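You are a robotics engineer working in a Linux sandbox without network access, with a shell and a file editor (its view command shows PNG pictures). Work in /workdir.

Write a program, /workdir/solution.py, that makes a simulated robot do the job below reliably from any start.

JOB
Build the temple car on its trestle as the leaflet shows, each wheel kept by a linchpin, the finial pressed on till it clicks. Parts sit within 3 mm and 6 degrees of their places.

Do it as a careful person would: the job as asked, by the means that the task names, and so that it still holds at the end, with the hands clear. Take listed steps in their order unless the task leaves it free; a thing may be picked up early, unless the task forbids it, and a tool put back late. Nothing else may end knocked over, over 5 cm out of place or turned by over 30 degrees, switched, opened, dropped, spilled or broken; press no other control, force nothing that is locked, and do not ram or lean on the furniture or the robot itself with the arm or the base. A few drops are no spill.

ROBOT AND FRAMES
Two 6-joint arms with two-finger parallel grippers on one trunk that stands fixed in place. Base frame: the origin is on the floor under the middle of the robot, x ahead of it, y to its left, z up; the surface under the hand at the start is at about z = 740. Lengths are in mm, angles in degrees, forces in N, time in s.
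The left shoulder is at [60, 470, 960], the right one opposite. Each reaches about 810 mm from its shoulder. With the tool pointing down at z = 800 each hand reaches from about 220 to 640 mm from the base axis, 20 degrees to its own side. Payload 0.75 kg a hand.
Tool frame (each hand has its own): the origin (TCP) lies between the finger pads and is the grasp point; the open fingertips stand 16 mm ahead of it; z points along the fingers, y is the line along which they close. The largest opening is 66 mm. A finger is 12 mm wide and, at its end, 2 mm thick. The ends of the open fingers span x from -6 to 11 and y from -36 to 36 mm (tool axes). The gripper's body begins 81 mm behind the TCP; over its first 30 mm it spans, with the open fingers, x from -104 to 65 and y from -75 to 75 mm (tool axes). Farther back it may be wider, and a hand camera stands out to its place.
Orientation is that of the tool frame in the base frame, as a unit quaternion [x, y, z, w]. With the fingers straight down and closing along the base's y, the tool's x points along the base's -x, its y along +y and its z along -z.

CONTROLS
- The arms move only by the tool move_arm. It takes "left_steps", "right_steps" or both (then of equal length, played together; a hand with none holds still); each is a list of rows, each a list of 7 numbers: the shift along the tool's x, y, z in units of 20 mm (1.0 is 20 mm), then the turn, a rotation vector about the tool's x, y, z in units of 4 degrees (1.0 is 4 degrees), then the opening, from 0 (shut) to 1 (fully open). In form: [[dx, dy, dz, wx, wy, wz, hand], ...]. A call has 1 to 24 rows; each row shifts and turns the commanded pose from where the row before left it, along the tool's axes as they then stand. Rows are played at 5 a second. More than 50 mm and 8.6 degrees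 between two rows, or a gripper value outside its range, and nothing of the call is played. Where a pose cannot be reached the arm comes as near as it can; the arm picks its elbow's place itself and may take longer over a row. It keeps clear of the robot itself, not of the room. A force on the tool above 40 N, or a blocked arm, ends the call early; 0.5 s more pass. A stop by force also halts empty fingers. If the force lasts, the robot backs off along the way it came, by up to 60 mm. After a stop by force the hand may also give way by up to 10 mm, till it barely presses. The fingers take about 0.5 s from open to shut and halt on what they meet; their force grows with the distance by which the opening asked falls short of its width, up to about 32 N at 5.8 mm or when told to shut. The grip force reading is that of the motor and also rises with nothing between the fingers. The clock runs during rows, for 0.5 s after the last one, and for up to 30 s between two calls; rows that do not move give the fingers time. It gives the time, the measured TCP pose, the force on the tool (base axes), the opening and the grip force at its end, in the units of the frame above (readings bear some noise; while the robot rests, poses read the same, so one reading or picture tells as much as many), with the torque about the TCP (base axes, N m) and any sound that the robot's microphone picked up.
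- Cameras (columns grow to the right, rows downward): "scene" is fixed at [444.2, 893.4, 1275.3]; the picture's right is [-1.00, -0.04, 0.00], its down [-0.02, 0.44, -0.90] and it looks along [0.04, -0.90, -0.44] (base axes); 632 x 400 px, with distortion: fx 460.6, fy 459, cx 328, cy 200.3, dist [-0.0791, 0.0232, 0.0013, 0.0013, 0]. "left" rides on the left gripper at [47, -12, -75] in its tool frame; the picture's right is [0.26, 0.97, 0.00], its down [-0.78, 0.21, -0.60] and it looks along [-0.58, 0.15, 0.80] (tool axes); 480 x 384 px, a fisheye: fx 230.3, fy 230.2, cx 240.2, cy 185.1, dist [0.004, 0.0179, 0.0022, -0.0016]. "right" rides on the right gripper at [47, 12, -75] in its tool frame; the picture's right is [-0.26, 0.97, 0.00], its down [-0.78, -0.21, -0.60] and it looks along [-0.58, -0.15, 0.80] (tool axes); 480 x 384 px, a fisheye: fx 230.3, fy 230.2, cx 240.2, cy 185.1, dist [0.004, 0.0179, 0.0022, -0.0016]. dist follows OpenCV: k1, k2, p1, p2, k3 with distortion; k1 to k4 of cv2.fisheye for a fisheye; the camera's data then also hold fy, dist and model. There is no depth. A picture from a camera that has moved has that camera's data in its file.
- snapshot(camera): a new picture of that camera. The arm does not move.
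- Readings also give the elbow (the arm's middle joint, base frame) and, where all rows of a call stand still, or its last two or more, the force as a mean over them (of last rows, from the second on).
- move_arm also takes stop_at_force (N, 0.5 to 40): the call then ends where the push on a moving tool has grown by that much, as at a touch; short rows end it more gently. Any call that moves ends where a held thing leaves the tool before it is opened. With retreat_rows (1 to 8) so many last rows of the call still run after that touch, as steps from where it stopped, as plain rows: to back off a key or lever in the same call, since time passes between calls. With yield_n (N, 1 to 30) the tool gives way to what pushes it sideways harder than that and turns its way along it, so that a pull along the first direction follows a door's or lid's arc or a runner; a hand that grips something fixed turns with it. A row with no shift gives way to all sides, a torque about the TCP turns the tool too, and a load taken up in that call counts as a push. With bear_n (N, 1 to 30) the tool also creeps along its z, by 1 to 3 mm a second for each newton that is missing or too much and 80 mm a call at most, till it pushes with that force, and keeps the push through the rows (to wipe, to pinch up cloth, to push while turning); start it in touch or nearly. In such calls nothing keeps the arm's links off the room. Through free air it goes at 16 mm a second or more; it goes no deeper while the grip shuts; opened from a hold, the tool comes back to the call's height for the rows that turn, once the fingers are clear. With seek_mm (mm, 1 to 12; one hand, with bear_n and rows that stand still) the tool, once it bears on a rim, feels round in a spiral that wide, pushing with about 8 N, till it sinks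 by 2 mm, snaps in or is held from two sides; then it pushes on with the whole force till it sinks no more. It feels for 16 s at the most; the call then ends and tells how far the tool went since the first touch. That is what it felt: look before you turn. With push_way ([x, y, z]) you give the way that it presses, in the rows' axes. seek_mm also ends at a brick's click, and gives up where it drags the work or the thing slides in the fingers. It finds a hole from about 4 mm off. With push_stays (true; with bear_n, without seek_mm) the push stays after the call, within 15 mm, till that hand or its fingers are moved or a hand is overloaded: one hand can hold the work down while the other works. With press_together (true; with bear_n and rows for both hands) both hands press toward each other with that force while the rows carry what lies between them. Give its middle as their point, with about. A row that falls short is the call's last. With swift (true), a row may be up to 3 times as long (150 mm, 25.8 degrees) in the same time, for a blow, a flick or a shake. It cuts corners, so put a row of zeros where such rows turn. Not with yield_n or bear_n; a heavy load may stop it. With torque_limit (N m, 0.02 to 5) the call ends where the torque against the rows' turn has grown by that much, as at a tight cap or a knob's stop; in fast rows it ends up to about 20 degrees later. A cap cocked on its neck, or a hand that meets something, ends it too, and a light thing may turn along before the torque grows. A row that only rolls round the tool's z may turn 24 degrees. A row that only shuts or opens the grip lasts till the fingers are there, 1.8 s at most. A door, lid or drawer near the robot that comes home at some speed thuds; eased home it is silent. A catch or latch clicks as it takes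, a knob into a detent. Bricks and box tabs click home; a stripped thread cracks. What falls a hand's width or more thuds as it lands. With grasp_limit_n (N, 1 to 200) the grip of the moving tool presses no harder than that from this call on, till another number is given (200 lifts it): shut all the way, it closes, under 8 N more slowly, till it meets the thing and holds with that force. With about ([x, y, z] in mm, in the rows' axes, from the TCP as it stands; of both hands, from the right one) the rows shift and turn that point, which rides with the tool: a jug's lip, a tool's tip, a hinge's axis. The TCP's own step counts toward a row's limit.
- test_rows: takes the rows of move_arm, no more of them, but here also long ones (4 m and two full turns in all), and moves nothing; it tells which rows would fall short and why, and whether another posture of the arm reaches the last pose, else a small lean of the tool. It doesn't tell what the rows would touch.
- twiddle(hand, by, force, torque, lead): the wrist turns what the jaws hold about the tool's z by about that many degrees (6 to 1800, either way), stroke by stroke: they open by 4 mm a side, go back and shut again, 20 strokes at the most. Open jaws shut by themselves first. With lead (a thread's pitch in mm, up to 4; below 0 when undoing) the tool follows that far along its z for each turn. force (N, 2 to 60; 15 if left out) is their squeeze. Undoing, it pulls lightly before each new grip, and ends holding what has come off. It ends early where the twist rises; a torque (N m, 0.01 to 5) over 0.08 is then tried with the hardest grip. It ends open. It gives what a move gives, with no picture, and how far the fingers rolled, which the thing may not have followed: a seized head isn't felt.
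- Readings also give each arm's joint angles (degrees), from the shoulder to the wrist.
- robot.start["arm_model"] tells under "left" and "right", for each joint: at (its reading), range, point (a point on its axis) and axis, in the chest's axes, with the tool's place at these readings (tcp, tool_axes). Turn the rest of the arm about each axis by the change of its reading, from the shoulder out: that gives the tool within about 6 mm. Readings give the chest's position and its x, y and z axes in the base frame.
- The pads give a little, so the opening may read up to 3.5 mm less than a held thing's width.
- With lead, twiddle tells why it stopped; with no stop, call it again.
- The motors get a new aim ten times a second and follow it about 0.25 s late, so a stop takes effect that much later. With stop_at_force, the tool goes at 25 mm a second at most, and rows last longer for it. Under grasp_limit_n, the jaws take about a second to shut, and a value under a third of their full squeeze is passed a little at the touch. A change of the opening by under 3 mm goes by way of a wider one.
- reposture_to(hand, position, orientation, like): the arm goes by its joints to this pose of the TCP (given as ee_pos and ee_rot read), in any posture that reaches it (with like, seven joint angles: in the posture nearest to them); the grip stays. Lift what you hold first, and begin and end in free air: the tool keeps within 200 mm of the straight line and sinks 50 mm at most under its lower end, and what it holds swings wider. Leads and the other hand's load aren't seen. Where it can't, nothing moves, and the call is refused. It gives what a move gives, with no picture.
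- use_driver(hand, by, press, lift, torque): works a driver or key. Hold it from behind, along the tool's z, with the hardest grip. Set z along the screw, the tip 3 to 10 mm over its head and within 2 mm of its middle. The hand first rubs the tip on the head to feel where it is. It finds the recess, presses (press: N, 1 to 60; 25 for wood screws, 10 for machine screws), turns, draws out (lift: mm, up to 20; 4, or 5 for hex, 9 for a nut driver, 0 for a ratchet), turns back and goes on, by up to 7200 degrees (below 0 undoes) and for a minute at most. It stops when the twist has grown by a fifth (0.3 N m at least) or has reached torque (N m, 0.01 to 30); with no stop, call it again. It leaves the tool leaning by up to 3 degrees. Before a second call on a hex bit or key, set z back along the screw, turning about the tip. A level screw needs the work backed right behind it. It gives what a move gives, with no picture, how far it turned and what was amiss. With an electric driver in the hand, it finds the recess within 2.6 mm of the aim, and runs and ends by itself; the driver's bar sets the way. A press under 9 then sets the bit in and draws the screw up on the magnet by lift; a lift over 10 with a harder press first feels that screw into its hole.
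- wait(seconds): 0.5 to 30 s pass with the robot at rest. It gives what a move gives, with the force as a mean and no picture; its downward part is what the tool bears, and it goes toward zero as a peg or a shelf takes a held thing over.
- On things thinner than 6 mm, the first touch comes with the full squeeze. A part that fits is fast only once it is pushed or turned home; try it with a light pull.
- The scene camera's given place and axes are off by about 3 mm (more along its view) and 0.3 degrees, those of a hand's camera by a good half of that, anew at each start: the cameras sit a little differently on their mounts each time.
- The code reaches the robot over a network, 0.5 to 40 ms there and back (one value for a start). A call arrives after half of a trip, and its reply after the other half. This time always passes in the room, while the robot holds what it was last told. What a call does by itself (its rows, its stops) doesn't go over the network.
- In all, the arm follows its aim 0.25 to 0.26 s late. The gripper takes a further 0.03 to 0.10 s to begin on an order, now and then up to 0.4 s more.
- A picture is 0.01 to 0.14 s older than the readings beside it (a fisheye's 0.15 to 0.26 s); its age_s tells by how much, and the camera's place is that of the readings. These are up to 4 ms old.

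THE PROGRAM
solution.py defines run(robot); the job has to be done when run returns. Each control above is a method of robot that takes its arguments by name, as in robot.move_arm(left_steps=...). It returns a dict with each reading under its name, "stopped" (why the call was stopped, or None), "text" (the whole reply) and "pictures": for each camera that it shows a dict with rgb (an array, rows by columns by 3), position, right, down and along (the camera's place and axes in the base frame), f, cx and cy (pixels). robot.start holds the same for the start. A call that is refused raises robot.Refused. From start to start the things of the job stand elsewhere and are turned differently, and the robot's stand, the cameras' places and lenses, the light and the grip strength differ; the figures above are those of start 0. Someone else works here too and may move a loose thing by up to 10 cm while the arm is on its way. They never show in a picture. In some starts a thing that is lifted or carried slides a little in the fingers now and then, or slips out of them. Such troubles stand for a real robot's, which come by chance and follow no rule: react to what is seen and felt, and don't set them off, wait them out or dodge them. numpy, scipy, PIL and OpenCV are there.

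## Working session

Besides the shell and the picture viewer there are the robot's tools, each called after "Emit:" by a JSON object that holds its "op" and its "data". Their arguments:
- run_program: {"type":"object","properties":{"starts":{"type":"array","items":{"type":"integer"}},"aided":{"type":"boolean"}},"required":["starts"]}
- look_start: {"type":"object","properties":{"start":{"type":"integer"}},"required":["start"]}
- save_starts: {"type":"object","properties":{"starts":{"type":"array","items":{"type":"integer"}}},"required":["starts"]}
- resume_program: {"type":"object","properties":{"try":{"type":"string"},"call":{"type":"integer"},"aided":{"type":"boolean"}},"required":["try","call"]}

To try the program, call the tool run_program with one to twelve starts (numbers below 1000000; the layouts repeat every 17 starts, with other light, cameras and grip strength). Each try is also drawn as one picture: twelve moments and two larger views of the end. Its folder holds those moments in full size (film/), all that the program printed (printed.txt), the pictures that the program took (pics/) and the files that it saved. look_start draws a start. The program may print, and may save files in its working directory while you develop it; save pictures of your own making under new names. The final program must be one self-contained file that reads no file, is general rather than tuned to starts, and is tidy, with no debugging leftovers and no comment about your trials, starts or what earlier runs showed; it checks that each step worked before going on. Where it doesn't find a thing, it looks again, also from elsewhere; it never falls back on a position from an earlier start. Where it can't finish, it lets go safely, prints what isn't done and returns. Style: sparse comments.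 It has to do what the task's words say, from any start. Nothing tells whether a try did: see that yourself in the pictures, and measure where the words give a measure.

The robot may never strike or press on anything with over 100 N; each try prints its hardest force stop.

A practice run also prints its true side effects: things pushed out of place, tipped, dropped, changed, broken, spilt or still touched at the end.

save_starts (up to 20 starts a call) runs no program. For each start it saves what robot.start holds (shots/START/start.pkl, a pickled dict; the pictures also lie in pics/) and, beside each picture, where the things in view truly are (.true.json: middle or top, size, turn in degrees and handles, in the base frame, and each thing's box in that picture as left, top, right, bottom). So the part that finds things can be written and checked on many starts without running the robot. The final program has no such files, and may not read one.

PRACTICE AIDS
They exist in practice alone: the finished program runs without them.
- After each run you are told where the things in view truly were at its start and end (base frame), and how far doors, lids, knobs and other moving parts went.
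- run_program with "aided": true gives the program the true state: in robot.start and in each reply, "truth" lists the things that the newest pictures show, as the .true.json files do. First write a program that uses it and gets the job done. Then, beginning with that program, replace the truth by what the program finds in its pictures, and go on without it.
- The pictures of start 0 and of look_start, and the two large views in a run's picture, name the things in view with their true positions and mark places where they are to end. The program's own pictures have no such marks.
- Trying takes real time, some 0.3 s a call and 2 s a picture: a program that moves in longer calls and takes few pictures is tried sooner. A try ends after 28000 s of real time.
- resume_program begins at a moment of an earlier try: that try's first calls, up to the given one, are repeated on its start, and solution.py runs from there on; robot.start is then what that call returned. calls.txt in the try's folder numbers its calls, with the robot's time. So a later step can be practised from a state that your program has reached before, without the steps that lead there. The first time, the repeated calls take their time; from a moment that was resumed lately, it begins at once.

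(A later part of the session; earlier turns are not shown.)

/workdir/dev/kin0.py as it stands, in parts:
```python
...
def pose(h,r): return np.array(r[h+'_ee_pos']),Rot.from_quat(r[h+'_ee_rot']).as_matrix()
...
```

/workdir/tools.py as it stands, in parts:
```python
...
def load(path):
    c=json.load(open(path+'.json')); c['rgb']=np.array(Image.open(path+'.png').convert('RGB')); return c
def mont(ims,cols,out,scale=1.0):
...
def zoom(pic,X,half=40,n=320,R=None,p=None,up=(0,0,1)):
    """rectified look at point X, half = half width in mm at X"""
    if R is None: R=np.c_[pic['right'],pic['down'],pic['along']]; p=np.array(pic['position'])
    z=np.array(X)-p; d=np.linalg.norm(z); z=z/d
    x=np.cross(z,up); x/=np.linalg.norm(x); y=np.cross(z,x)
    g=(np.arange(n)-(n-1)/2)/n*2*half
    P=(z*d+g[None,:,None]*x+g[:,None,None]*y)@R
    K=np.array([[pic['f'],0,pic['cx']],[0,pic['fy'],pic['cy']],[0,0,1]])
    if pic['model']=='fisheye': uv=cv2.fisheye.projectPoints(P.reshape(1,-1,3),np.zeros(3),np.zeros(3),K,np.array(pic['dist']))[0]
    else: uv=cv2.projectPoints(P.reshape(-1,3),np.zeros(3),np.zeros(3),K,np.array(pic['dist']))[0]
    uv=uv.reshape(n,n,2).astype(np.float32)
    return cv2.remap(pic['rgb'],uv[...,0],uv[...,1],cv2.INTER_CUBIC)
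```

```bash
cd /workdir; mkdir -p src; cat > src/a_base.py <<'EOF'
"""Builds the temple car with two arms, guided by edge models of the parts in the hand cameras."""
import itertools

import cv2
import numpy as np
from scipy.spatial.transform import Rotation

EX, EY, EZ = np.eye(3)
DEG = np.pi / 180
SIDE = {'left': 1, 'right': -1}
CORNERS = [(1, 1), (1, -1), (-1, 1), (-1, -1)]
norm = np.linalg.norm


class Trouble(Exception):
    """A step did not work and has to be tried anew."""


def unit(v):
    v = np.asarray(v, float)
    return v / np.maximum(norm(v, axis=-1, keepdims=True), 1e-12)


def skew(v):
    return np.array([[0, -v[2], v[1]], [v[2], 0, -v[0]], [-v[1], v[0], 0]])


def rot(v):
    a = norm(v)
    if a < 1e-12:
        return np.eye(3)
    k = skew(np.asarray(v) / a)
    return np.eye(3) + np.sin(a) * k + (1 - np.cos(a)) * k @ k


def rotvec(m):
    return Rotation.from_matrix(m[:3, :3]).as_rotvec()


def angle(a, b):
    return np.arctan2(norm(skew(a) @ b), np.dot(a, b))


def swing(a, b):
    """The shortest turn that takes direction a to direction b."""
    axis = skew(a) @ b
    if norm(axis) < 1e-9:
        axis = skew(a) @ (EX if abs(a[0]) < 0.9 else EY)
    return rot(unit(axis) * angle(a, b))


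def frame(p=(0, 0, 0), r=np.eye(3)):
    t = np.eye(4)
    t[:3, :3], t[:3, 3] = r, p
    return t


def inv(t):
    return frame(-t[:3, :3].T @ t[:3, 3], t[:3, :3].T)


def apply(t, x):
    return np.asarray(x, float) @ t[:3, :3].T + t[:3, 3]


def shifted(t, d):
    return frame(t[:3, 3] + d, t[:3, :3])


def nudged(t, d):
    """Shifts t by d[:3] and turns it about its own origin by d[3:], in the outer frame's axes."""
    return frame(t[:3, 3] + d[:3], rot(d[3:]) @ t[:3, :3])


def offset(a, b):
    """The nudge that takes b to a."""
    return np.r_[a[:3, 3] - b[:3, 3], rotvec(a[:3, :3] @ b[:3, :3].T)]


def spread(shift, turn):
    """Covariance of a nudge from its deviations in mm and degrees."""
    return np.diag(np.r_[np.ones(3) * shift, np.ones(3) * turn * DEG] ** 2)


EOF
cat > src/b_shapes.py <<'EOF'
# ---------------------------------------------------------------- shapes

PAINTS = {
    'none': (110, 100, 80), 'mat': (175, 160, 120), 'table': (125, 78, 45), 'teak': (118, 72, 38),
    'beech': (200, 150, 85), 'red': (185, 40, 28), 'yellow': (205, 145, 20), 'green': (45, 100, 48),
    'pink': (210, 85, 120), 'white': (210, 195, 165), 'orange': (210, 80, 22), 'blue': (48, 68, 140),
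    'gold': (190, 125, 22), 'black': (42, 36, 28), 'hole': (55, 25, 12), 'hand': (35, 32, 28)}
PAINT = {name: i for i, name in enumerate(PAINTS)}
PALETTE = np.array(list(PAINTS.values()), float) / PAINTS['mat']


class Lathe:
    """A turned shape: (radius, height, paint from here on), running upward on the outside."""

    def __init__(self, profile, at=np.eye(4)):
        self.at = at
        self.r, self.z = np.array([p[:2] for p in profile], float).T
        names = itertools.accumulate((p[2:] for p in profile[:-1]), lambda a, b: b or a)
        self.paint = np.array([PAINT[n[0]] for n in names])
        self.dr, self.dz = np.diff(self.r), np.diff(self.z)
        self.length = np.hypot(self.dr, self.dz)
        self.nr, self.nz = self.dz / self.length, -self.dr / self.length
        self.middle = EZ * (self.z.min() + self.z.max()) / 2
        self.radius = np.hypot(self.r, self.z - self.middle[2]).max()

    def cast(self, o, d):
        nr, nz = self.nr, self.nz
        c0 = nr * self.r[:-1] + nz * (self.z[:-1] - o[2])
        c1 = -nz * d[:, 2:]
        dd, od, oo = (d[:, :2] ** 2).sum(1)[:, None], (d[:, :2] @ o[:2])[:, None], o[:2] @ o[:2]
        a, b, c = nr ** 2 * dd - c1 ** 2, nr ** 2 * od - c0 * c1, nr ** 2 * oo - c0 ** 2
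        with np.errstate(all='ignore'):
            root = np.where(np.abs(nr) < 1e-6, 0, np.sqrt(b * b - a * c))
            t = (-b - np.sign(nr) * root) / a
            r = np.sqrt(dd * t * t + 2 * od * t + oo) - self.r[:-1]
            z = o[2] + t * d[:, 2:] - self.z[:-1]
            s = (r * self.dr + z * self.dz) / self.length ** 2
            t = np.where((t > 0) & (s >= 0) & (s <= 1) & (np.abs(r * nr + z * nz) < 1e-3), t, np.inf)
        k, t = t.argmin(1), t.min(1)
        out = unit(o[:2] + np.minimum(t, 1e5)[:, None] * d[:, :2])
        return t, self.paint[k], np.c_[out * nr[k, None], nz[k]]

    def edges(self, o, pitch):
        step = pitch * norm(o - self.middle)
        far, way = np.hypot(*o[:2]) + 1e-9, np.arctan2(o[1], o[0])
        lean = self.nz * (o[2] - self.z[:-1]) - self.nr * self.r[:-1]
        points, tangents = [np.zeros((0, 3))], [np.zeros((0, 3))]
        for k in np.flatnonzero(self.r > 0.3):
            i, j = max(k - 1, 0), min(k, len(lean) - 1)
            count = max(8, int(2 * np.pi * self.r[k] / step))
            a = (np.arange(count) + 0.37 * k) * 2 * np.pi / count
            seen = self.nr[[i, j], None] * far * np.cos(a) + lean[[i, j], None] > 0
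            marked = i == j or self.paint[i] != self.paint[j] or \
                self.nr[i] * self.nr[j] + self.nz[i] * self.nz[j] < 0.3
            a = a[seen.any(0) if marked else seen[0] != seen[1]] + way
            points.append(np.c_[self.r[k] * np.cos(a), self.r[k] * np.sin(a), 0 * a + self.z[k]])
            tangents.append(np.c_[-np.sin(a), np.cos(a), 0 * a])
        for k in np.flatnonzero(np.abs(lean) < np.abs(self.nr) * far):
            count = int(self.length[k] / step + 0.7)
            for sign in (1, -1):
                a = way + sign * np.arccos(-lean[k] / (self.nr[k] * far))
                out = np.array([np.cos(a), np.sin(a), 0])
                along = out * self.dr[k] + EZ * self.dz[k]
                s = (np.arange(count) + 0.5)[:, None] / max(count, 1)
                points.append(out * self.r[k] + EZ * self.z[k] + s * along)
                tangents.append(0 * s + along / self.length[k])
        return np.vstack(points), np.vstack(tangents)

    def distance(self, x):
        r = np.hypot(x[:, 0], x[:, 1])[:, None] - np.maximum(self.r[:-1], self.r[1:])
        z = np.abs(x[:, 2:] - self.z[:-1] - self.dz / 2) - np.abs(self.dz) / 2
        return (np.hypot(np.maximum(r, 0), np.maximum(z, 0)) + np.minimum(np.maximum(r, z), 0)).min(1)


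class Box:
    def __init__(self, x, y, z, paint, top=None):
        span = np.sort(np.array([x, y, z], float))
        self.at, self.half = frame(span.mean(1)), np.diff(span)[:, 0] / 2
        self.paint, self.top = PAINT[paint], PAINT[top or paint]
        self.middle, self.radius = np.zeros(3), norm(self.half)

    def cast(self, o, d):
        with np.errstate(all='ignore'):
            mid, wide = -o / d, self.half / np.abs(d)
            near, far = mid - wide, (mid + wide).min(1)
        normal, near = -np.eye(3)[near.argmax(1)] * np.sign(d), near.max(1)
        return (np.where((near > 0) & (near < far), near, np.inf),
                np.where(normal[:, 2] > 0, self.top, self.paint), normal)

    def edges(self, o, pitch):
        step = 1.5 * pitch * max(norm(o), self.radius)
        points, tangents = [], []
        for k in range(3):
            count = int(2 * self.half[k] / step)
            s = (2 * np.arange(count) + 1) / max(count, 1) - 1
            for a, b in CORNERS:
                if a * o[k - 2] > self.half[k - 2] or b * o[k - 1] > self.half[k - 1]:
                    points.append(np.roll(np.c_[s, 0 * s + a, 0 * s + b], k, 1) * self.half)
                    tangents.append(np.tile(np.eye(3)[k], (count, 1)))
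        return np.vstack(points + [np.zeros((0, 3))]), np.vstack(tangents + [np.zeros((0, 3))])

    def distance(self, x):
        q = np.abs(x) - self.half
        return norm(np.maximum(q, 0), axis=1) + np.minimum(q.max(1), 0)


class CrossHole(Lathe):
    """The mouth of an upright hole in a round bar that runs along y."""

    def __init__(self, bore, bar, at):
        super().__init__([(bore, bar + 0.02, 'hole'), (0, bar + 0.02)], at)
        self.bar = bar

    def edges(self, o, pitch):
        points, tangents = super().edges(o, pitch / 2)
        points[:, 2] = np.sqrt(self.bar ** 2 - points[:, 0] ** 2) + 0.02
        return points, tangents


class Thing:
    def __init__(self, name, shapes, pose=None):
        self.name, self.shapes, self.pose = name, shapes, pose


def cast(things, eye, rays):
    """Distance, paint, surface normal and index of the first thing on each ray."""
    far, paint = np.full(len(rays), np.inf), np.zeros(len(rays), int)
    normal, which = np.tile(EZ, (len(rays), 1)), np.full(len(rays), -1)
    for n, thing in enumerate(things):
        for shape in thing.shapes:
            at = thing.pose @ shape.at
            to = apply(at, shape.middle) - eye
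            gap = to @ to - shape.radius ** 2
            k = np.flatnonzero(rays @ to > np.sqrt(gap)) if gap > 0 else np.arange(len(rays))
            if len(k):
                t, p, m = shape.cast((eye - at[:3, 3]) @ at[:3, :3], rays[k] @ at[:3, :3])
                hit = t < far[k]
                k = k[hit]
                far[k], paint[k], normal[k], which[k] = t[hit], p[hit], m[hit] @ at[:3, :3].T, n
    return far, paint, normal, which


def shaded(paint, normal):
    return PALETTE[paint] * (0.68 + 0.32 * normal[:, 2:])


EOF
cat > src/d_vision.py <<'EOF'
# ---------------------------------------------------------------- pictures

def tone(rgb):
    """Log brightness and two colour ratios."""
    rgb = rgb + 0.05
    total = rgb.sum(-1)
    return np.stack([0.3 * np.log(total), 1.2 * (rgb[..., 0] - rgb[..., 1]) / total,
                     1.2 * (rgb[..., 1] - rgb[..., 2]) / total], -1)


def lookup(image, uv):
    flat = np.asarray(uv, np.float32).reshape(-1, 2)
    rows = np.resize(flat, (len(flat) // 1024 + 1, 1024, 2))
    out = cv2.remap(image, rows, None, cv2.INTER_LINEAR, borderMode=cv2.BORDER_REPLICATE)
    return out.reshape((-1,) + image.shape[2:])[:len(flat)].reshape(uv.shape[:-1] + image.shape[2:])


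class View:
    """A picture with the pose of its camera."""

    def __init__(self, picture):
        self.raw = np.asarray(picture['rgb'])
        axes = np.c_[picture['right'], picture['down'], picture['along']]
        self.pose = frame(picture['position'], Rotation.from_matrix(axes).as_matrix())
        self.f = np.array([picture['f'], picture.get('fy', picture['f'])])
        self.centre = np.array([picture['cx'], picture['cy']])
        self.dist = np.r_[picture.get('dist', []), np.zeros(5)][:5]
        self.fisheye = picture.get('model') == 'fisheye'
        self.size = np.array(self.raw.shape[1::-1])
        self.usable = np.zeros(self.raw.shape[:2], np.uint8)
        self.usable[3:-3, 3:-3] = 1
        if self.fisheye:
            rim = cv2.morphologyEx((self.raw.max(2) < 6).astype(np.uint8), cv2.MORPH_OPEN, np.ones((7, 7)))
            v, u = np.indices(rim.shape)
            rim[np.hypot(u - self.centre[0], v - self.centre[1]) < 0.95 * self.f[0]] = 0
            self.usable[cv2.dilate(rim, np.ones((13, 13))) > 0] = 0
        self.balance(PAINTS['mat'])

    def balance(self, mat):
        self.rgb = (self.raw / np.asarray(mat)).astype(np.float32)
        self.tone = tone(cv2.GaussianBlur(self.rgb, (0, 0), 0.7))

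    def pixels(self, x):
        x = apply(inv(self.pose), x)
        k = self.dist
        if self.fisheye:
            r = np.hypot(x[..., 0], x[..., 1]) + 1e-12
            a = np.minimum(np.arctan2(r, x[..., 2]), 1.6)
            s = a * a
            xy = x[..., :2] * (a * (1 + s * (k[0] + s * (k[1] + s * (k[2] + s * k[3])))) / r)[..., None]
        else:
            u, v = np.moveaxis(np.clip(x[..., :2] / np.maximum(x[..., 2:], 1e-6), -1.5, 1.5), -1, 0)
            s = u * u + v * v
            g = 1 + s * (k[0] + s * (k[1] + s * k[4]))
            xy = np.stack([u * g + 2 * k[2] * u * v + k[3] * (s + 2 * u * u),
                           v * g + 2 * k[3] * u * v + k[2] * (s + 2 * v * v)], -1)
        return xy * self.f + self.centre

    def rays(self, uv):
        xy = ((np.asarray(uv, float) - self.centre) / self.f).reshape(-1, 1, 2)
        if self.fisheye:
            xy = cv2.fisheye.undistortPoints(xy, np.eye(3), self.dist[:4])
        else:
            xy = cv2.undistortPoints(xy, np.eye(3), self.dist)
        return unit(np.c_[xy[:, 0], np.ones(len(xy))]) @ self.pose[:3, :3].T

    def shows(self, uv):
        k = np.clip(np.rint(uv), 0, self.size - 1).astype(int)
        return self.usable[k[..., 1], k[..., 0]] > 0


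class Outline:
    """The edges of some things that a view should show, with the colours expected on both sides."""

    def __init__(self, view, things, scene, pitch=3.0):
        self.view = view
        eye, pixel = view.pose[:3, 3], 1 / view.f[0]
        points, tangents, owner = [], [], []
        for thing in things:
            for shape in thing.shapes:
                at = thing.pose @ shape.at
                x, t = shape.edges((eye - at[:3, 3]) @ at[:3, :3], pitch * pixel)
                owner.append(np.full(len(x), len(points)))
                points.append(apply(at, x))
                tangents.append(t @ at[:3, :3].T)
        x, t, owner = np.vstack(points), np.vstack(tangents), np.concatenate(owner)
        keep = view.shows(view.pixels(x))
        x, t, owner = x[keep], t[keep], owner[keep]
        far = norm(x - eye, axis=1)
        ray = (x - eye) / far[:, None]
        side = unit(np.cross(t, ray))
        depth, paint, normal, _ = cast(scene, eye, unit(np.vstack([ray + s * pixel * side for s in (0, -1.2, 1.2)])))
        depth, colour = depth.reshape(3, -1), shaded(paint, normal).reshape(3, -1, 3)
        paint = paint.reshape(3, -1)
        jump = tone(colour[2]) - tone(colour[1])
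        keep = (depth[0] > far - 0.7) & (norm(jump, axis=1) > 0.05) & (np.abs((t * ray).sum(1)) < 0.97)
        self.x, self.side, self.jump = x[keep], (side * far[:, None] * pixel)[keep], jump[keep]
        self.paint, self.owner = paint[1:, keep], owner[keep]

    def project(self, x, move=np.eye(4)):
        uv = self.view.pixels(x)
        return uv, unit(self.view.pixels(x + self.side @ move[:3, :3].T) - uv)

    def slopes(self, x, pivot):
        """How each point's pixel moves with a nudge about the pivot."""
        uv = self.view.pixels(x)
        j = np.stack([(self.view.pixels(x + 0.01 * e) - uv) / 0.01 for e in np.eye(3)], -1)
        return np.concatenate([j, np.cross((x - pivot)[:, None], j)], -1)

    def search(self, uv, normal, reach):
        """How far off, along its normal, the picture shows each edge, and how clearly."""
        s = np.arange(-np.ceil(reach) - 1.5, np.ceil(reach) + 1.6, 0.5)
        along = normal[:, ::-1] * (1, -1)
        at = uv[:, None, None] + normal[:, None, None] * s[:, None, None] + along[:, None, None] * [[-0.8], [0.8]]
        line = lookup(self.view.rgb, at).mean(2)
        shade = tone(line)
        jump, s = shade[:, 4:] - shade[:, :-4], s[2:-2]
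        want = norm(self.jump, axis=1)[:, None]
        match = (jump * (self.jump / want)[:, None]).sum(2)
        match *= np.clip(match / (norm(jump, axis=2) + 1e-6), 0, 1) ** 2
        quality = np.clip(match / (0.45 * want + 0.02), 0, 1.5)
        slope = norm(line[:, 3:-1] - line[:, 1:-3] + 0.5 * (line[:, 4:] - line[:, :-4]), axis=2)
        peak = (slope[:, 1:-1] >= slope[:, :-2]) & (slope[:, 1:-1] > slope[:, 2:])
        k = 1 + (peak * quality[:, 1:-1] * np.exp(-0.5 * (s[1:-1] / reach) ** 2)).argmax(1)
        i = np.arange(len(uv))
        a, b, c = slope[i, k - 1], slope[i, k], slope[i, k + 1]
        miss = s[k] + 0.25 * np.clip((c - a) / np.maximum(2 * b - a - c, 1e-6), -1, 1)
        good = peak[i, k - 1] & self.view.shows(uv + normal * miss[:, None])
        return miss, good * np.clip((quality[i, k] - 0.2) / 0.5, 0, 1)


class Fit:
    """Moves outlines, as one rigid body, onto the edges in their pictures."""

    def __init__(self, outlines, pivot, cov, start=np.zeros(6)):
        self.outlines = [o for o in outlines if len(o.x)]
        self.pivot, self.prior, self.cov = np.array(pivot, float), cov, cov
        self.nudge, self.info = np.array(start), np.zeros((6, 6))
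        self.share, self.count = 0.0, 0.0

    @property
    def move(self):
        return nudged(frame(self.pivot), self.nudge) @ frame(-self.pivot)

    def rough(self, draws=1500):
        """Random search within the prior, on pictures that are blurred less and less."""
        if not self.outlines:
            return self
        rng = np.random.default_rng(0)
        sets = []
        for o in self.outlines:
            k = rng.permutation(len(o.x))[:400 // len(self.outlines)]
            uv, normal = o.project(o.x)
            want = norm(o.jump[k], axis=1)[:, None]
            sets.append((o.view, uv[k], normal[k], o.slopes(o.x[k], self.pivot), o.jump[k] / want / (want + 0.1)))
        mean, cov, stiff = self.nudge, self.prior, np.linalg.inv(self.prior)
        for _ in range(5):
            tries = np.vstack([mean, rng.multivariate_normal(mean, cov, draws, method='eigh')])
            score = -0.004 * np.einsum('ni,ij,nj->n', tries, stiff, tries)
            for view, uv, normal, slopes, jump in sets:
                at = uv + (tries @ slopes.reshape(-1, 6).T).reshape(len(tries), -1, 2)
                blur = float(np.clip(0.2 * np.median(at.std(0)), 1, 4))
                image = cv2.GaussianBlur(view.tone, (0, 0), 0.7 * blur)
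                seen = lookup(image, at + normal * blur) - lookup(image, at - normal * blur)
                match = np.einsum('nki,ki->nk', seen, jump.astype(np.float32))
                match *= np.abs(match) / (norm(seen, axis=2) * norm(jump, axis=1) + 1e-6)
                score += (np.clip(match, -0.2, 0.6) * view.shows(at)).mean(1) / len(sets)
            best = tries[np.argsort(-score)[:25]]
            mean, cov = best[0], 0.7 * (best - best[0]).T @ (best - best[0]) / len(best) + 0.02 * cov
            draws = 500
        self.nudge = mean
        return self

    def fine(self, reaches=(4, 2.5, 1.5)):
        stiff = np.linalg.inv(self.prior)
        for reach in reaches if self.outlines else ():
            rows, move = [], self.move
            for o in self.outlines:
                x = apply(move, o.x)
                o.uv, o.normal = o.project(x, move)
                o.miss, o.clear = o.search(o.uv, o.normal, reach)
                j = np.einsum('ni,nij->nj', o.normal, o.slopes(x, self.pivot + self.nudge[:3]))
                rows.append(np.c_[j, o.miss, o.clear, np.minimum(norm(o.jump, axis=1) / 0.25, 1)])
            rows = np.vstack(rows)
            j, (miss, clear, bold) = rows[:, :6], rows[:, 6:].T
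            step = np.zeros(6)
            for scale in np.geomspace(reach / 2, max(reach / 5, 0.5), 5):
                w = clear * bold / (1 + ((miss - j @ step) / scale) ** 2) ** 1.5
                self.info = (j.T * w) @ j / EDGE_NOISE ** 2
                self.cov = np.linalg.inv(self.info + stiff)
                step = self.cov @ ((j.T * w) @ miss / EDGE_NOISE ** 2 - stiff @ self.nudge)
            self.nudge = self.nudge + step
            self.count = float((bold * clear * (np.abs(miss - j @ step) < 1)).sum())
            self.share = self.count / bold.sum()
        return self


EDGE_NOISE = 1.0
EOF
cat > dev/geo.py <<'EOF'
# parametric models for measuring
P=dict(dx=69.5,dy=49.5,dz=63,dz0=53,hole=38,hr=5.5,pegr=3.5,pegz=71,ax=48,az=33.5,ar=5.5,al=90,ay=82,ahr=2.3,
 yx=73,yy=53,yz1=49,yz0=44,cr=8.5,cy=57,tx=72,ty=45,tz=14,
 bx0=-205,bx1=120,by0=-430,by1=450,bz0=-18,
 prx=12,pry0=147,pry1=218,prz=22,lrx=12,lry0=140,lry1=225,lrz=12,
 wx=20,wy0=6,wy1=11,wz=12,rx=22,ry0=17,ry1=23,rz=9,
 pin_r=6,pin_r0=5,pin_z0=19,pin_z1=30,pin_rt=3,
 pl_t=4.8,pl_z0=9,pl_z1=81,pl_r=9,pl_y0=11,pl_y1=15,pl_y2=73,pl_y3=78,pl_red0=41,pl_red1=47,pl_n0=5.5,pl_b=7,pl_n1=6,pl_zb=19,pl_zn=25,pl_zc=69,
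 w_r=28,w_h=5,w_hr=11.5,w_hh=9,w_b=6.5,w_g0=14.5,w_g1=19,w_y0=22,w_y1=24,
 rf=52,rf_t=6,rf_hr=5.7,rf_r=30,rf_z0=10,rf_z1=18,rf_z2=24,rf_r2=25,sp_r=4,rf_rb=27,
 s_r0=16,s_z0=8,s_r1=12,s_z1=15,s_r2=17.5,s_z2=26,s_z3=28,s_br=8,s_bz=35,
 o_r0=25,o_r1=27,o_z1=7,o_r2=24,o_z2=12.5,o_r3=16,o_z3=17,o_h=4.6,
 b_r0=20,b_r1=22,b_z1=7,b_r2=19.5,b_z2=12,b_r3=13,b_z3=16,
 v_r0=15.5,v_r1=17,v_z1=8,v_r2=15,v_z2=15,v_r3=10,v_z3=20.5,
 f_r0=9,f_z0=10,f_r1=5,f_z1=15,f_r2=8,f_z2=20,f_r3=2.5,f_z3=29)
def models(P):
    class O: pass
    p=O(); p.__dict__.update(P)
    pm=lambda a:(-a,a)
    M={}
    car=[Box(pm(p.dx),pm(p.dy),(p.dz0,p.dz),'red'),Box(pm(p.yx),pm(p.yy),(p.yz0,p.yz1),'yellow'),Lathe([(p.pegr,p.dz,'beech'),(p.pegr,p.pegz-1),(p.pegr-1,p.pegz),(0,p.pegz)])]
    for a,b in CORNERS:
        car+=[Lathe([(p.hr,0.02,'hole'),(0,0.02)],frame((a*p.hole,b*p.hole,p.dz))),
              Lathe([(p.cr,40,'yellow'),(p.cr,p.cy),(p.ar,p.cy,'beech'),(p.ar,p.al-2),(p.ar-1.5,p.al),(0,p.al)],frame((a*p.ax,0,p.az),swing(EZ,b*EY))),
              CrossHole(p.ahr,p.ar,frame((a*p.ax,b*p.ay,p.az)))]
    M['car']=car
    bd=[Box((p.bx0,p.bx1),(p.by0,p.by1),(p.bz0,0),'teak','mat'),Box(pm(p.tx),pm(p.ty),(0,p.tz),'teak')]
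    for s in(1,-1):
        bd+=[Box((-35-p.prx,-35+p.prx),(s*p.pry0,s*p.pry1),(0,p.prz),'teak'),Box((55-p.lrx,55+p.lrx),(s*p.lry0,s*p.lry1),(0,p.lrz),'teak'),Box((30-p.rx,30+p.rx),(325+s*p.ry0,325+s*p.ry1),(0,p.rz),'teak')]
        bd+=[Box((-125-p.wx,-125+p.wx),(y+s*p.wy0,y+s*p.wy1),(0,p.wz),'teak') for y in(150,215,-150,-215)]
    M['board']=bd
    M['table']=[Box((-250,500),(-900,700),(-40,-18.01),'table'),Box(pm(64),pm(40),(0,45),'hole')]
    M['black linchpin']=[Lathe([(0,0,'black'),(2,0),(2,p.pin_z0),(p.pin_r0,p.pin_z0),(p.pin_r,p.pin_z1),(p.pin_rt,36),(0,36)])]
    M['green pillar']=[Lathe([(0,0,'beech'),(p.pl_t,0),(p.pl_t,p.pl_z0,'green'),(p.pl_r,p.pl_z0),(p.pl_r,p.pl_y0,'yellow'),(p.pl_r,p.pl_y1,'green'),(p.pl_r,p.pl_zb),(p.pl_n0,p.pl_zn),(p.pl_b,p.pl_red0,'red'),(p.pl_b,p.pl_red1,'green'),(p.pl_n1,p.pl_zc),(p.pl_r,p.pl_y2,'yellow'),(p.pl_r,p.pl_y3,'green'),(p.pl_r,p.pl_z1),(p.pl_t,p.pl_z1,'beech'),(p.pl_t,88.5),(p.pl_t-1.3,90),(0,90)])]
    M['red wheel']=[Lathe([(p.w_b,-p.w_hh,'yellow'),(p.w_hr,-p.w_hh),(p.w_hr,-p.w_h,'red'),(p.w_g0,-p.w_h,'green'),(p.w_g1,-p.w_h,'red'),(p.w_y0,-p.w_h,'yellow'),(p.w_y1,-p.w_h,'red'),(p.w_r,-p.w_h),(p.w_r,p.w_h),(p.w_y1,p.w_h,'yellow'),(p.w_y0,p.w_h,'red'),(p.w_g1,p.w_h,'green'),(p.w_g0,p.w_h,'red'),(p.w_hr,p.w_h,'yellow'),(p.w_hr,p.w_hh),(p.w_b,p.w_hh,'hole'),(p.w_b,-p.w_hh)])]
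    M['car roof']=[Box(pm(p.rf),pm(p.rf),(0,p.rf_t),'red'),Lathe([(p.rf_rb,p.rf_t,'green'),(p.rf_rb,p.rf_z0,'yellow'),(p.rf_r,p.rf_z0+1),(p.rf_r,p.rf_z1),(p.rf_r2,p.rf_z2),(p.sp_r,p.rf_z2,'beech'),(p.sp_r,89.5),(p.sp_r-1.2,91),(0,91)])]+[Lathe([(p.rf_hr,0.02,'hole'),(0,0.02)],frame((a*p.hole,b*p.hole,p.rf_t))) for a,b in CORNERS]
    M['lotus seat']=[Lathe([(0,0,'pink'),(p.s_r0,0),(p.s_r0,p.s_z0),(p.s_r1,p.s_z1),(p.s_r2,p.s_z2),(p.s_r2,p.s_z3),(5,p.s_z3,'white'),(p.s_br,p.s_bz),(0,48)])]
    for n,k,c,h in(('orange dome','o','orange',18),('blue dome','b','blue',17),('white dome','v','white',22)):
        g=lambda s:P[k+'_'+s]
        M[n]=[Lathe([(p.o_h,0,c),(g('r0'),0),(g('r1'),g('z1')),(g('r2'),g('z2')),(g('r3'),g('z3')),(p.o_h,h,'hole'),(p.o_h,0)])]
    M['gold finial']=[Lathe([(0,0,'gold'),(p.f_r0,0),(p.f_r0,p.f_z0),(p.f_r1,p.f_z1),(p.f_r2,p.f_z2),(p.f_r3,p.f_z3),(0,35)])]
    return M
def true_pose(t,org):
    c=np.array(t['centre'])-org
    if t['name']=='red wheel': return frame(c,rot(EZ*t['yaw']*DEG)@rot(EY*np.pi/2))
    z=t['foot_top_z'][0]-org[2] if t['tilt']==0 else c[2]-t['size'][2]/2
    return frame([c[0],c[1],z],rot(EZ*t['yaw']*DEG))
def draw(view,outs,scale=2,flip=True):
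    im=cv2.resize(view.raw,None,fx=scale,fy=scale,interpolation=cv2.INTER_CUBIC)
    for o in outs:
        uv,n=o.project(o.x); miss,cl=o.search(uv,n,1.5) if len(uv) else ([],[])
        for a,m,c in zip(uv,miss,cl):
            q=(a+.5)*scale-.5
            cv2.circle(im,(int(q[0]*8),int(q[1]*8)),6,(0,255,255) if c>0.3 and abs(m)<1 else (255,0,255),-1,cv2.LINE_AA,3)
    return np.ascontiguousarray(im[::-1,::-1]) if flip and view.fisheye else im
EOF
cat > dev/env.py <<'EOF'
import sys,pickle,time,glob
sys.path.insert(0,'/workdir')
from tools import mont,zoom
for f in ['src/a_base.py','src/b_shapes.py','src/d_vision.py','dev/geo.py']: exec(compile(open('/workdir/'+f).read(),f,'exec'))
np.set_printoptions(suppress=True,linewidth=200,precision=2)
EOF
cat > tmp/fit1.py <<'EOF'
exec(open('dev/env.py').read())
log,pics=pickle.load(open('runs/004_start0/data.pkl','rb'))
org=np.array([514,48,758.])
M=models(P)
truth=[t for t in pics[-1]['truth']]
seen={}
for p in pics:
    for t in p['truth']: seen[(t['name'],tuple(t['centre']))]=t
things=[Thing(n,M[n],np.eye(4)) for n in('car','board')]+[Thing(t['name'],M[t['name']],true_pose(t,org)) for t in seen.values() if t['tilt']==0 and t['name']!='white dome']
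print([k for k in seen if k[0]=='white dome'])
table=Thing('table',M['table'],np.eye(4))
masks={}
for c in('left','right'):
    st=np.array([p['rgb'].max(2) for p in pics if p['cam']==c])
    masks[c]=cv2.dilate((np.percentile(st,80,axis=0)<75).astype(np.uint8),np.ones((5,5)))
ims=[];poses={}
for i,p in enumerate(pics):
    v=View(p); v.pose=shifted(v.pose,-org); p0=v.pose.copy()
    if v.fisheye: v.usable[masks[p['cam']]>0]=0
    t0=time.time()
    cov=spread(5,2.5) if v.fisheye else spread(4,.4)
    o=Outline(v,things,things+[table]);t1=time.time()
    f=Fit([o],v.pose[:3,3],cov).rough();t2=time.time(); f.fine((6,4)); v.pose=inv(f.move)@v.pose
    o=Outline(v,things,things+[table]); f=Fit([o],v.pose[:3,3],cov).fine(); v.pose=inv(f.move)@v.pose
    d=offset(v.pose,p0);print(i,p['cam'],d[:3],d[3:]/DEG,round(f.share,2),int(f.count),round(t1-t0,2),round(t2-t1,2),round(time.time()-t2,2))
    poses[i]=v.pose
    if i in(6,12,22,34): ims.append(draw(v,[Outline(v,things,things+[table])]))
mont(ims,2,'tmp/a.png'); pickle.dump((poses,masks),open('tmp/poses4.pkl','wb'))
EOF
python3 tmp/fit1.py
```

```text
Traceback (most recent call last):
  File "/workdir/tmp/fit1.py", line 9, in <module>
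    things=[Thing(n,M[n],np.eye(4)) for n in('car','board')]+[Thing(t['name'],M[t['name']],true_pose(t,org)) for t in seen.values() if t['tilt']==0 and t['name']!='white dome']
                                                                              ~^^^^^^^^^^^
KeyError: 'car chassis'
```

View /workdir/tmp/a.png

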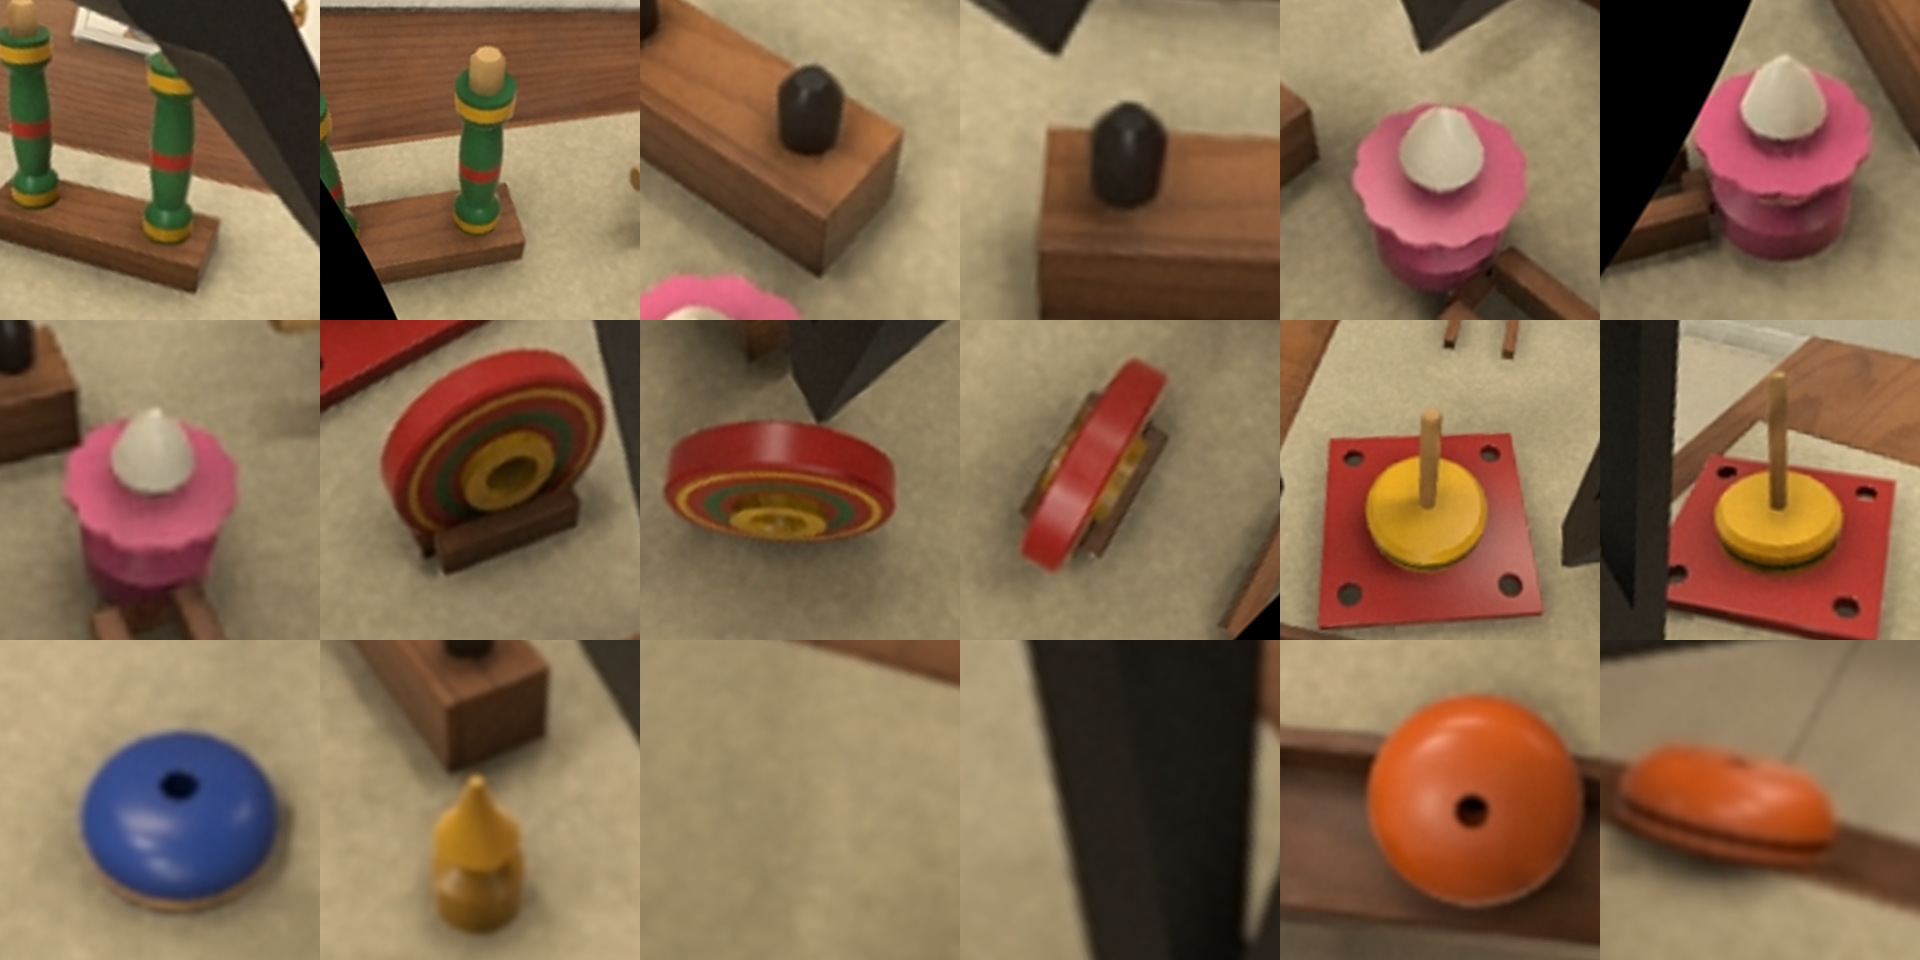

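```bash
cd /workdir; python3 -c "
import pickle
log,pics=pickle.load(open('runs/004_start0/data.pkl','rb'))
seen={}
for p in pics:
    for t in p['truth']: seen[(t['name'],tuple(t.get('centre',[])))]=t
for k,t in seen.items():
    if k[0].split()[-1] not in('wheel','linchpin','pillar'): print(t)
"; sed -i "s/t\['name'\]!='white dome'\]/t['name']!='white dome' and t['name'] in M]/" tmp/fit1.py; python3 tmp/fit1.py
```

```text
{'name': 'lotus seat', 'centre': [427.0, 190.0, 782.0], 'size': [36.0, 35.0, 48.0], 'yaw': 53.0, 'tilt': 0, 'foot_top_z': [758.0, 806.0]}
{'name': 'car roof', 'centre': [384.0, 381.0, 803.0], 'size': [104.0, 104.0, 91.0], 'yaw': -75.0, 'tilt': 0, 'foot_top_z': [758.0, 849.0]}
{'name': 'orange dome', 'centre': [302.0, -247.0, 761.0], 'size': [54.0, 51.0, 18.0], 'yaw': 121.0, 'tilt': 33, 'foot_top_z': [734.0, 788.0]}
{'name': 'blue dome', 'centre': [518.0, -296.0, 766.0], 'size': [44.0, 42.0, 17.0], 'yaw': -27.0, 'tilt': 0, 'foot_top_z': [758.0, 775.0]}
{'name': 'white dome', 'centre': [424.0, -337.0, 769.0], 'size': [34.0, 32.0, 22.0], 'yaw': 38.0, 'tilt': 0, 'foot_top_z': [758.0, 780.0]}
{'name': 'gold finial', 'centre': [456.0, -202.0, 775.0], 'size': [18.0, 18.0, 35.0], 'yaw': -178.0, 'tilt': 0, 'foot_top_z': [758.0, 793.0]}
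{'name': 'car chassis', 'centre': [514.0, 48.0, 804.0], 'size': [188.0, 152.0, 48.0], 'yaw': -90.0, 'tilt': 0, 'foot_top_z': [780.0, 828.0]}
{'name': 'cream felt board', 'centre': [474.0, 48.0, 765.0], 'size': [860.0, 320.0, 50.0], 'yaw': -90.0, 'tilt': 0, 'foot_top_z': [740.0, 790.0]}
[('white dome', (424.0, -337.0, 769.0))]
0 left [-7.76  0.35  1.78] [-3.08 -1.22  1.23] 0.41 560 0.02 0.13 0.06
1 left [-3.59  1.47  1.84] [-3.18 -0.02  1.23] 0.4 643 0.03 0.09 0.07
2 left [-2.27  1.34  2.27] [-2.87  0.7   0.77] 0.53 921 0.03 0.09 0.07
3 scene [-6.14 -5.23 -1.13] [ 0.31 -0.4  -0.09] 0.44 727 0.03 0.09 0.07
4 left [-4.77  0.59 -0.51] [-2.83 -0.42  1.61] 0.41 642 0.03 0.09 0.07
5 left [-2.17  2.52  0.39] [-3.19  0.03  1.38] 0.45 586 0.03 0.09 0.06
6 left [-1.56  3.5   1.4 ] [-2.88  0.11  1.81] 0.41 516 0.03 0.09 0.06
7 left [-1.23  5.2   1.71] [-2.77  0.1   1.91] 0.43 406 0.02 0.08 0.05
8 scene [-6.42 -4.79 -1.52] [ 0.27 -0.43 -0.09] 0.38 618 0.03 0.09 0.07
9 left [-1.27  2.74  2.75] [-2.66  0.24  1.81] 0.39 414 0.02 0.08 0.05
10 left [-0.77  2.82  3.09] [-2.51  0.27  1.62] 0.42 507 0.02 0.08 0.06
11 left [1.85 5.01 5.65] [-2.49  0.67  1.84] 0.45 433 0.02 0.09 0.05
12 left [0.58 6.35 5.26] [-2.55  0.48  1.5 ] 0.51 732 0.03 0.08 0.06
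13 scene [-5.72 -5.41 -0.92] [ 0.33 -0.37 -0.1 ] 0.42 685 0.03 0.08 0.07
14 left [0.53 6.99 5.94] [-2.58  0.13  1.77] 0.43 587 0.03 0.09 0.06
15 left [-0.57  4.16  5.09] [-2.98 -0.18  1.52] 0.32 480 0.02 0.09 0.06
16 left [-0.33  1.93  4.83] [-2.68 -0.4   1.9 ] 0.34 363 0.02 0.08 0.05
17 left [-3.15  1.39  4.03] [-2.91 -0.64  1.88] 0.38 467 0.02 0.08 0.06
18 scene [-4.61 -4.87 -1.35] [ 0.28 -0.28 -0.13] 0.38 617 0.03 0.08 0.07
19 left [-2.27  0.86  1.96] [-2.74  0.07  1.92] 0.38 725 0.03 0.08 0.07
20 left [-2.89  0.56  0.55] [-2.72 -0.17  2.31] 0.4 557 0.03 0.08 0.06
21 left [-0.1   2.77  5.46] [-3.29  0.1   1.93] 0.53 493 0.02 0.08 0.05
22 left [-4.62 -0.7   0.61] [-2.85 -1.34  2.24] 0.49 375 0.02 0.08 0.04
23 scene [-6.57 -5.46 -1.85] [ 0.28 -0.42 -0.07] 0.4 649 0.03 0.09 0.07
24 left [-4.04  1.72 -0.74] [-2.87 -1.58  2.11] 0.48 615 0.03 0.09 0.06
25 left [-3.74  4.35  1.19] [-3.02 -1.08  1.94] 0.46 559 0.02 0.09 0.05
26 left [-4.28  4.45  1.03] [-3.06 -1.07  1.88] 0.51 688 0.03 0.09 0.06
27 left [-2.61  2.91  0.72] [-2.94 -0.48  2.03] 0.4 559 0.03 0.09 0.06
28 scene [-7.18 -4.49  1.07] [ 0.4  -0.52 -0.07] 0.35 567 0.03 0.08 0.07
29 left [-2.99  2.84  0.92] [-2.86 -0.91  2.38] 0.49 703 0.02 0.08 0.06
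30 right [ 1.68  1.13 10.06] [ 1.72  0.09 -0.99] 0.27 127 0.02 0.09 0.03
31 right [-1.37 -0.77  6.87] [ 1.74 -0.26 -1.52] 0.32 102 0.02 0.06 0.03
32 scene [-6.1  -5.38 -1.63] [ 0.29 -0.39 -0.08] 0.45 743 0.03 0.09 0.07
33 right [-5.16  2.77 -1.36] [ 2.25 -2.11 -2.08] 0.62 187 0.02 0.08 0.03
34 right [-2.01  5.09  3.55] [ 1.27 -0.36 -1.44] 0.4 275 0.02 0.08 0.04
35 right [-1.9   5.45 -2.13] [ 1.94 -0.6  -1.71] 0.44 282 0.02 0.08 0.04
36 right [-3.62  5.06  0.69] [ 1.86  0.2  -1.5 ] 0.33 402 0.02 0.09 0.06
37 scene [-5.6  -5.05 -1.38] [ 0.29 -0.36 -0.1 ] 0.45 746 0.03 0.08 0.07
38 right [-5.5   3.7  -0.03] [ 2.09 -0.61 -1.09] 0.4 433 0.02 0.1 0.05
39 right [-3.65  2.23  1.21] [ 2.24 -0.62 -1.33] 0.37 385 0.02 0.09 0.05
40 right [-4.22 -0.13  2.06] [ 1.91 -0.1  -1.23] 0.38 437 0.03 0.09 0.06
41 right [-3.7  -1.65  1.47] [ 1.71  0.03 -1.25] 0.29 331 0.03 0.09 0.06
42 scene [-5.61 -5.12 -0.61] [ 0.33 -0.38 -0.12] 0.45 731 0.03 0.09 0.07
43 right [-1.   -5.14  2.89] [ 1.67  0.1  -1.25] 0.33 587 0.03 0.09 0.07
44 right [-3.45 -5.83  4.36] [ 1.89 -0.6  -1.42] 0.27 436 0.03 0.09 0.07
45 right [-3.82 -2.49  1.48] [ 2.23 -0.4  -1.13] 0.34 458 0.02 0.09 0.06
46 right [-4.08 -0.09  0.46] [ 2.68 -0.67 -1.  ] 0.39 316 0.02 0.08 0.05
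47 scene [-5.72 -5.09 -1.6 ] [ 0.28 -0.36 -0.1 ] 0.46 754 0.03 0.08 0.07
48 right [-1.66  3.1   4.  ] [ 1.85 -0.07 -1.24] 0.39 464 0.02 0.09 0.06
49 right [-0.04  0.65  3.25] [ 1.82 -0.08 -1.17] 0.51 511 0.02 0.09 0.05
50 right [-0.32  0.76  2.22] [ 1.02  0.13 -1.33] 0.29 220 0.02 0.09 0.04
51 right [ 7.68 12.6   1.44] [-2.46  2.84 -1.62] 0.31 111 0.02 0.08 0.03
52 scene [-6.04 -5.14 -1.57] [ 0.28 -0.39 -0.09] 0.45 741 0.03 0.09 0.07
53 scene [-5.43 -5.28 -1.87] [ 0.27 -0.33 -0.1 ] 0.45 741 0.03 0.09 0.07
```

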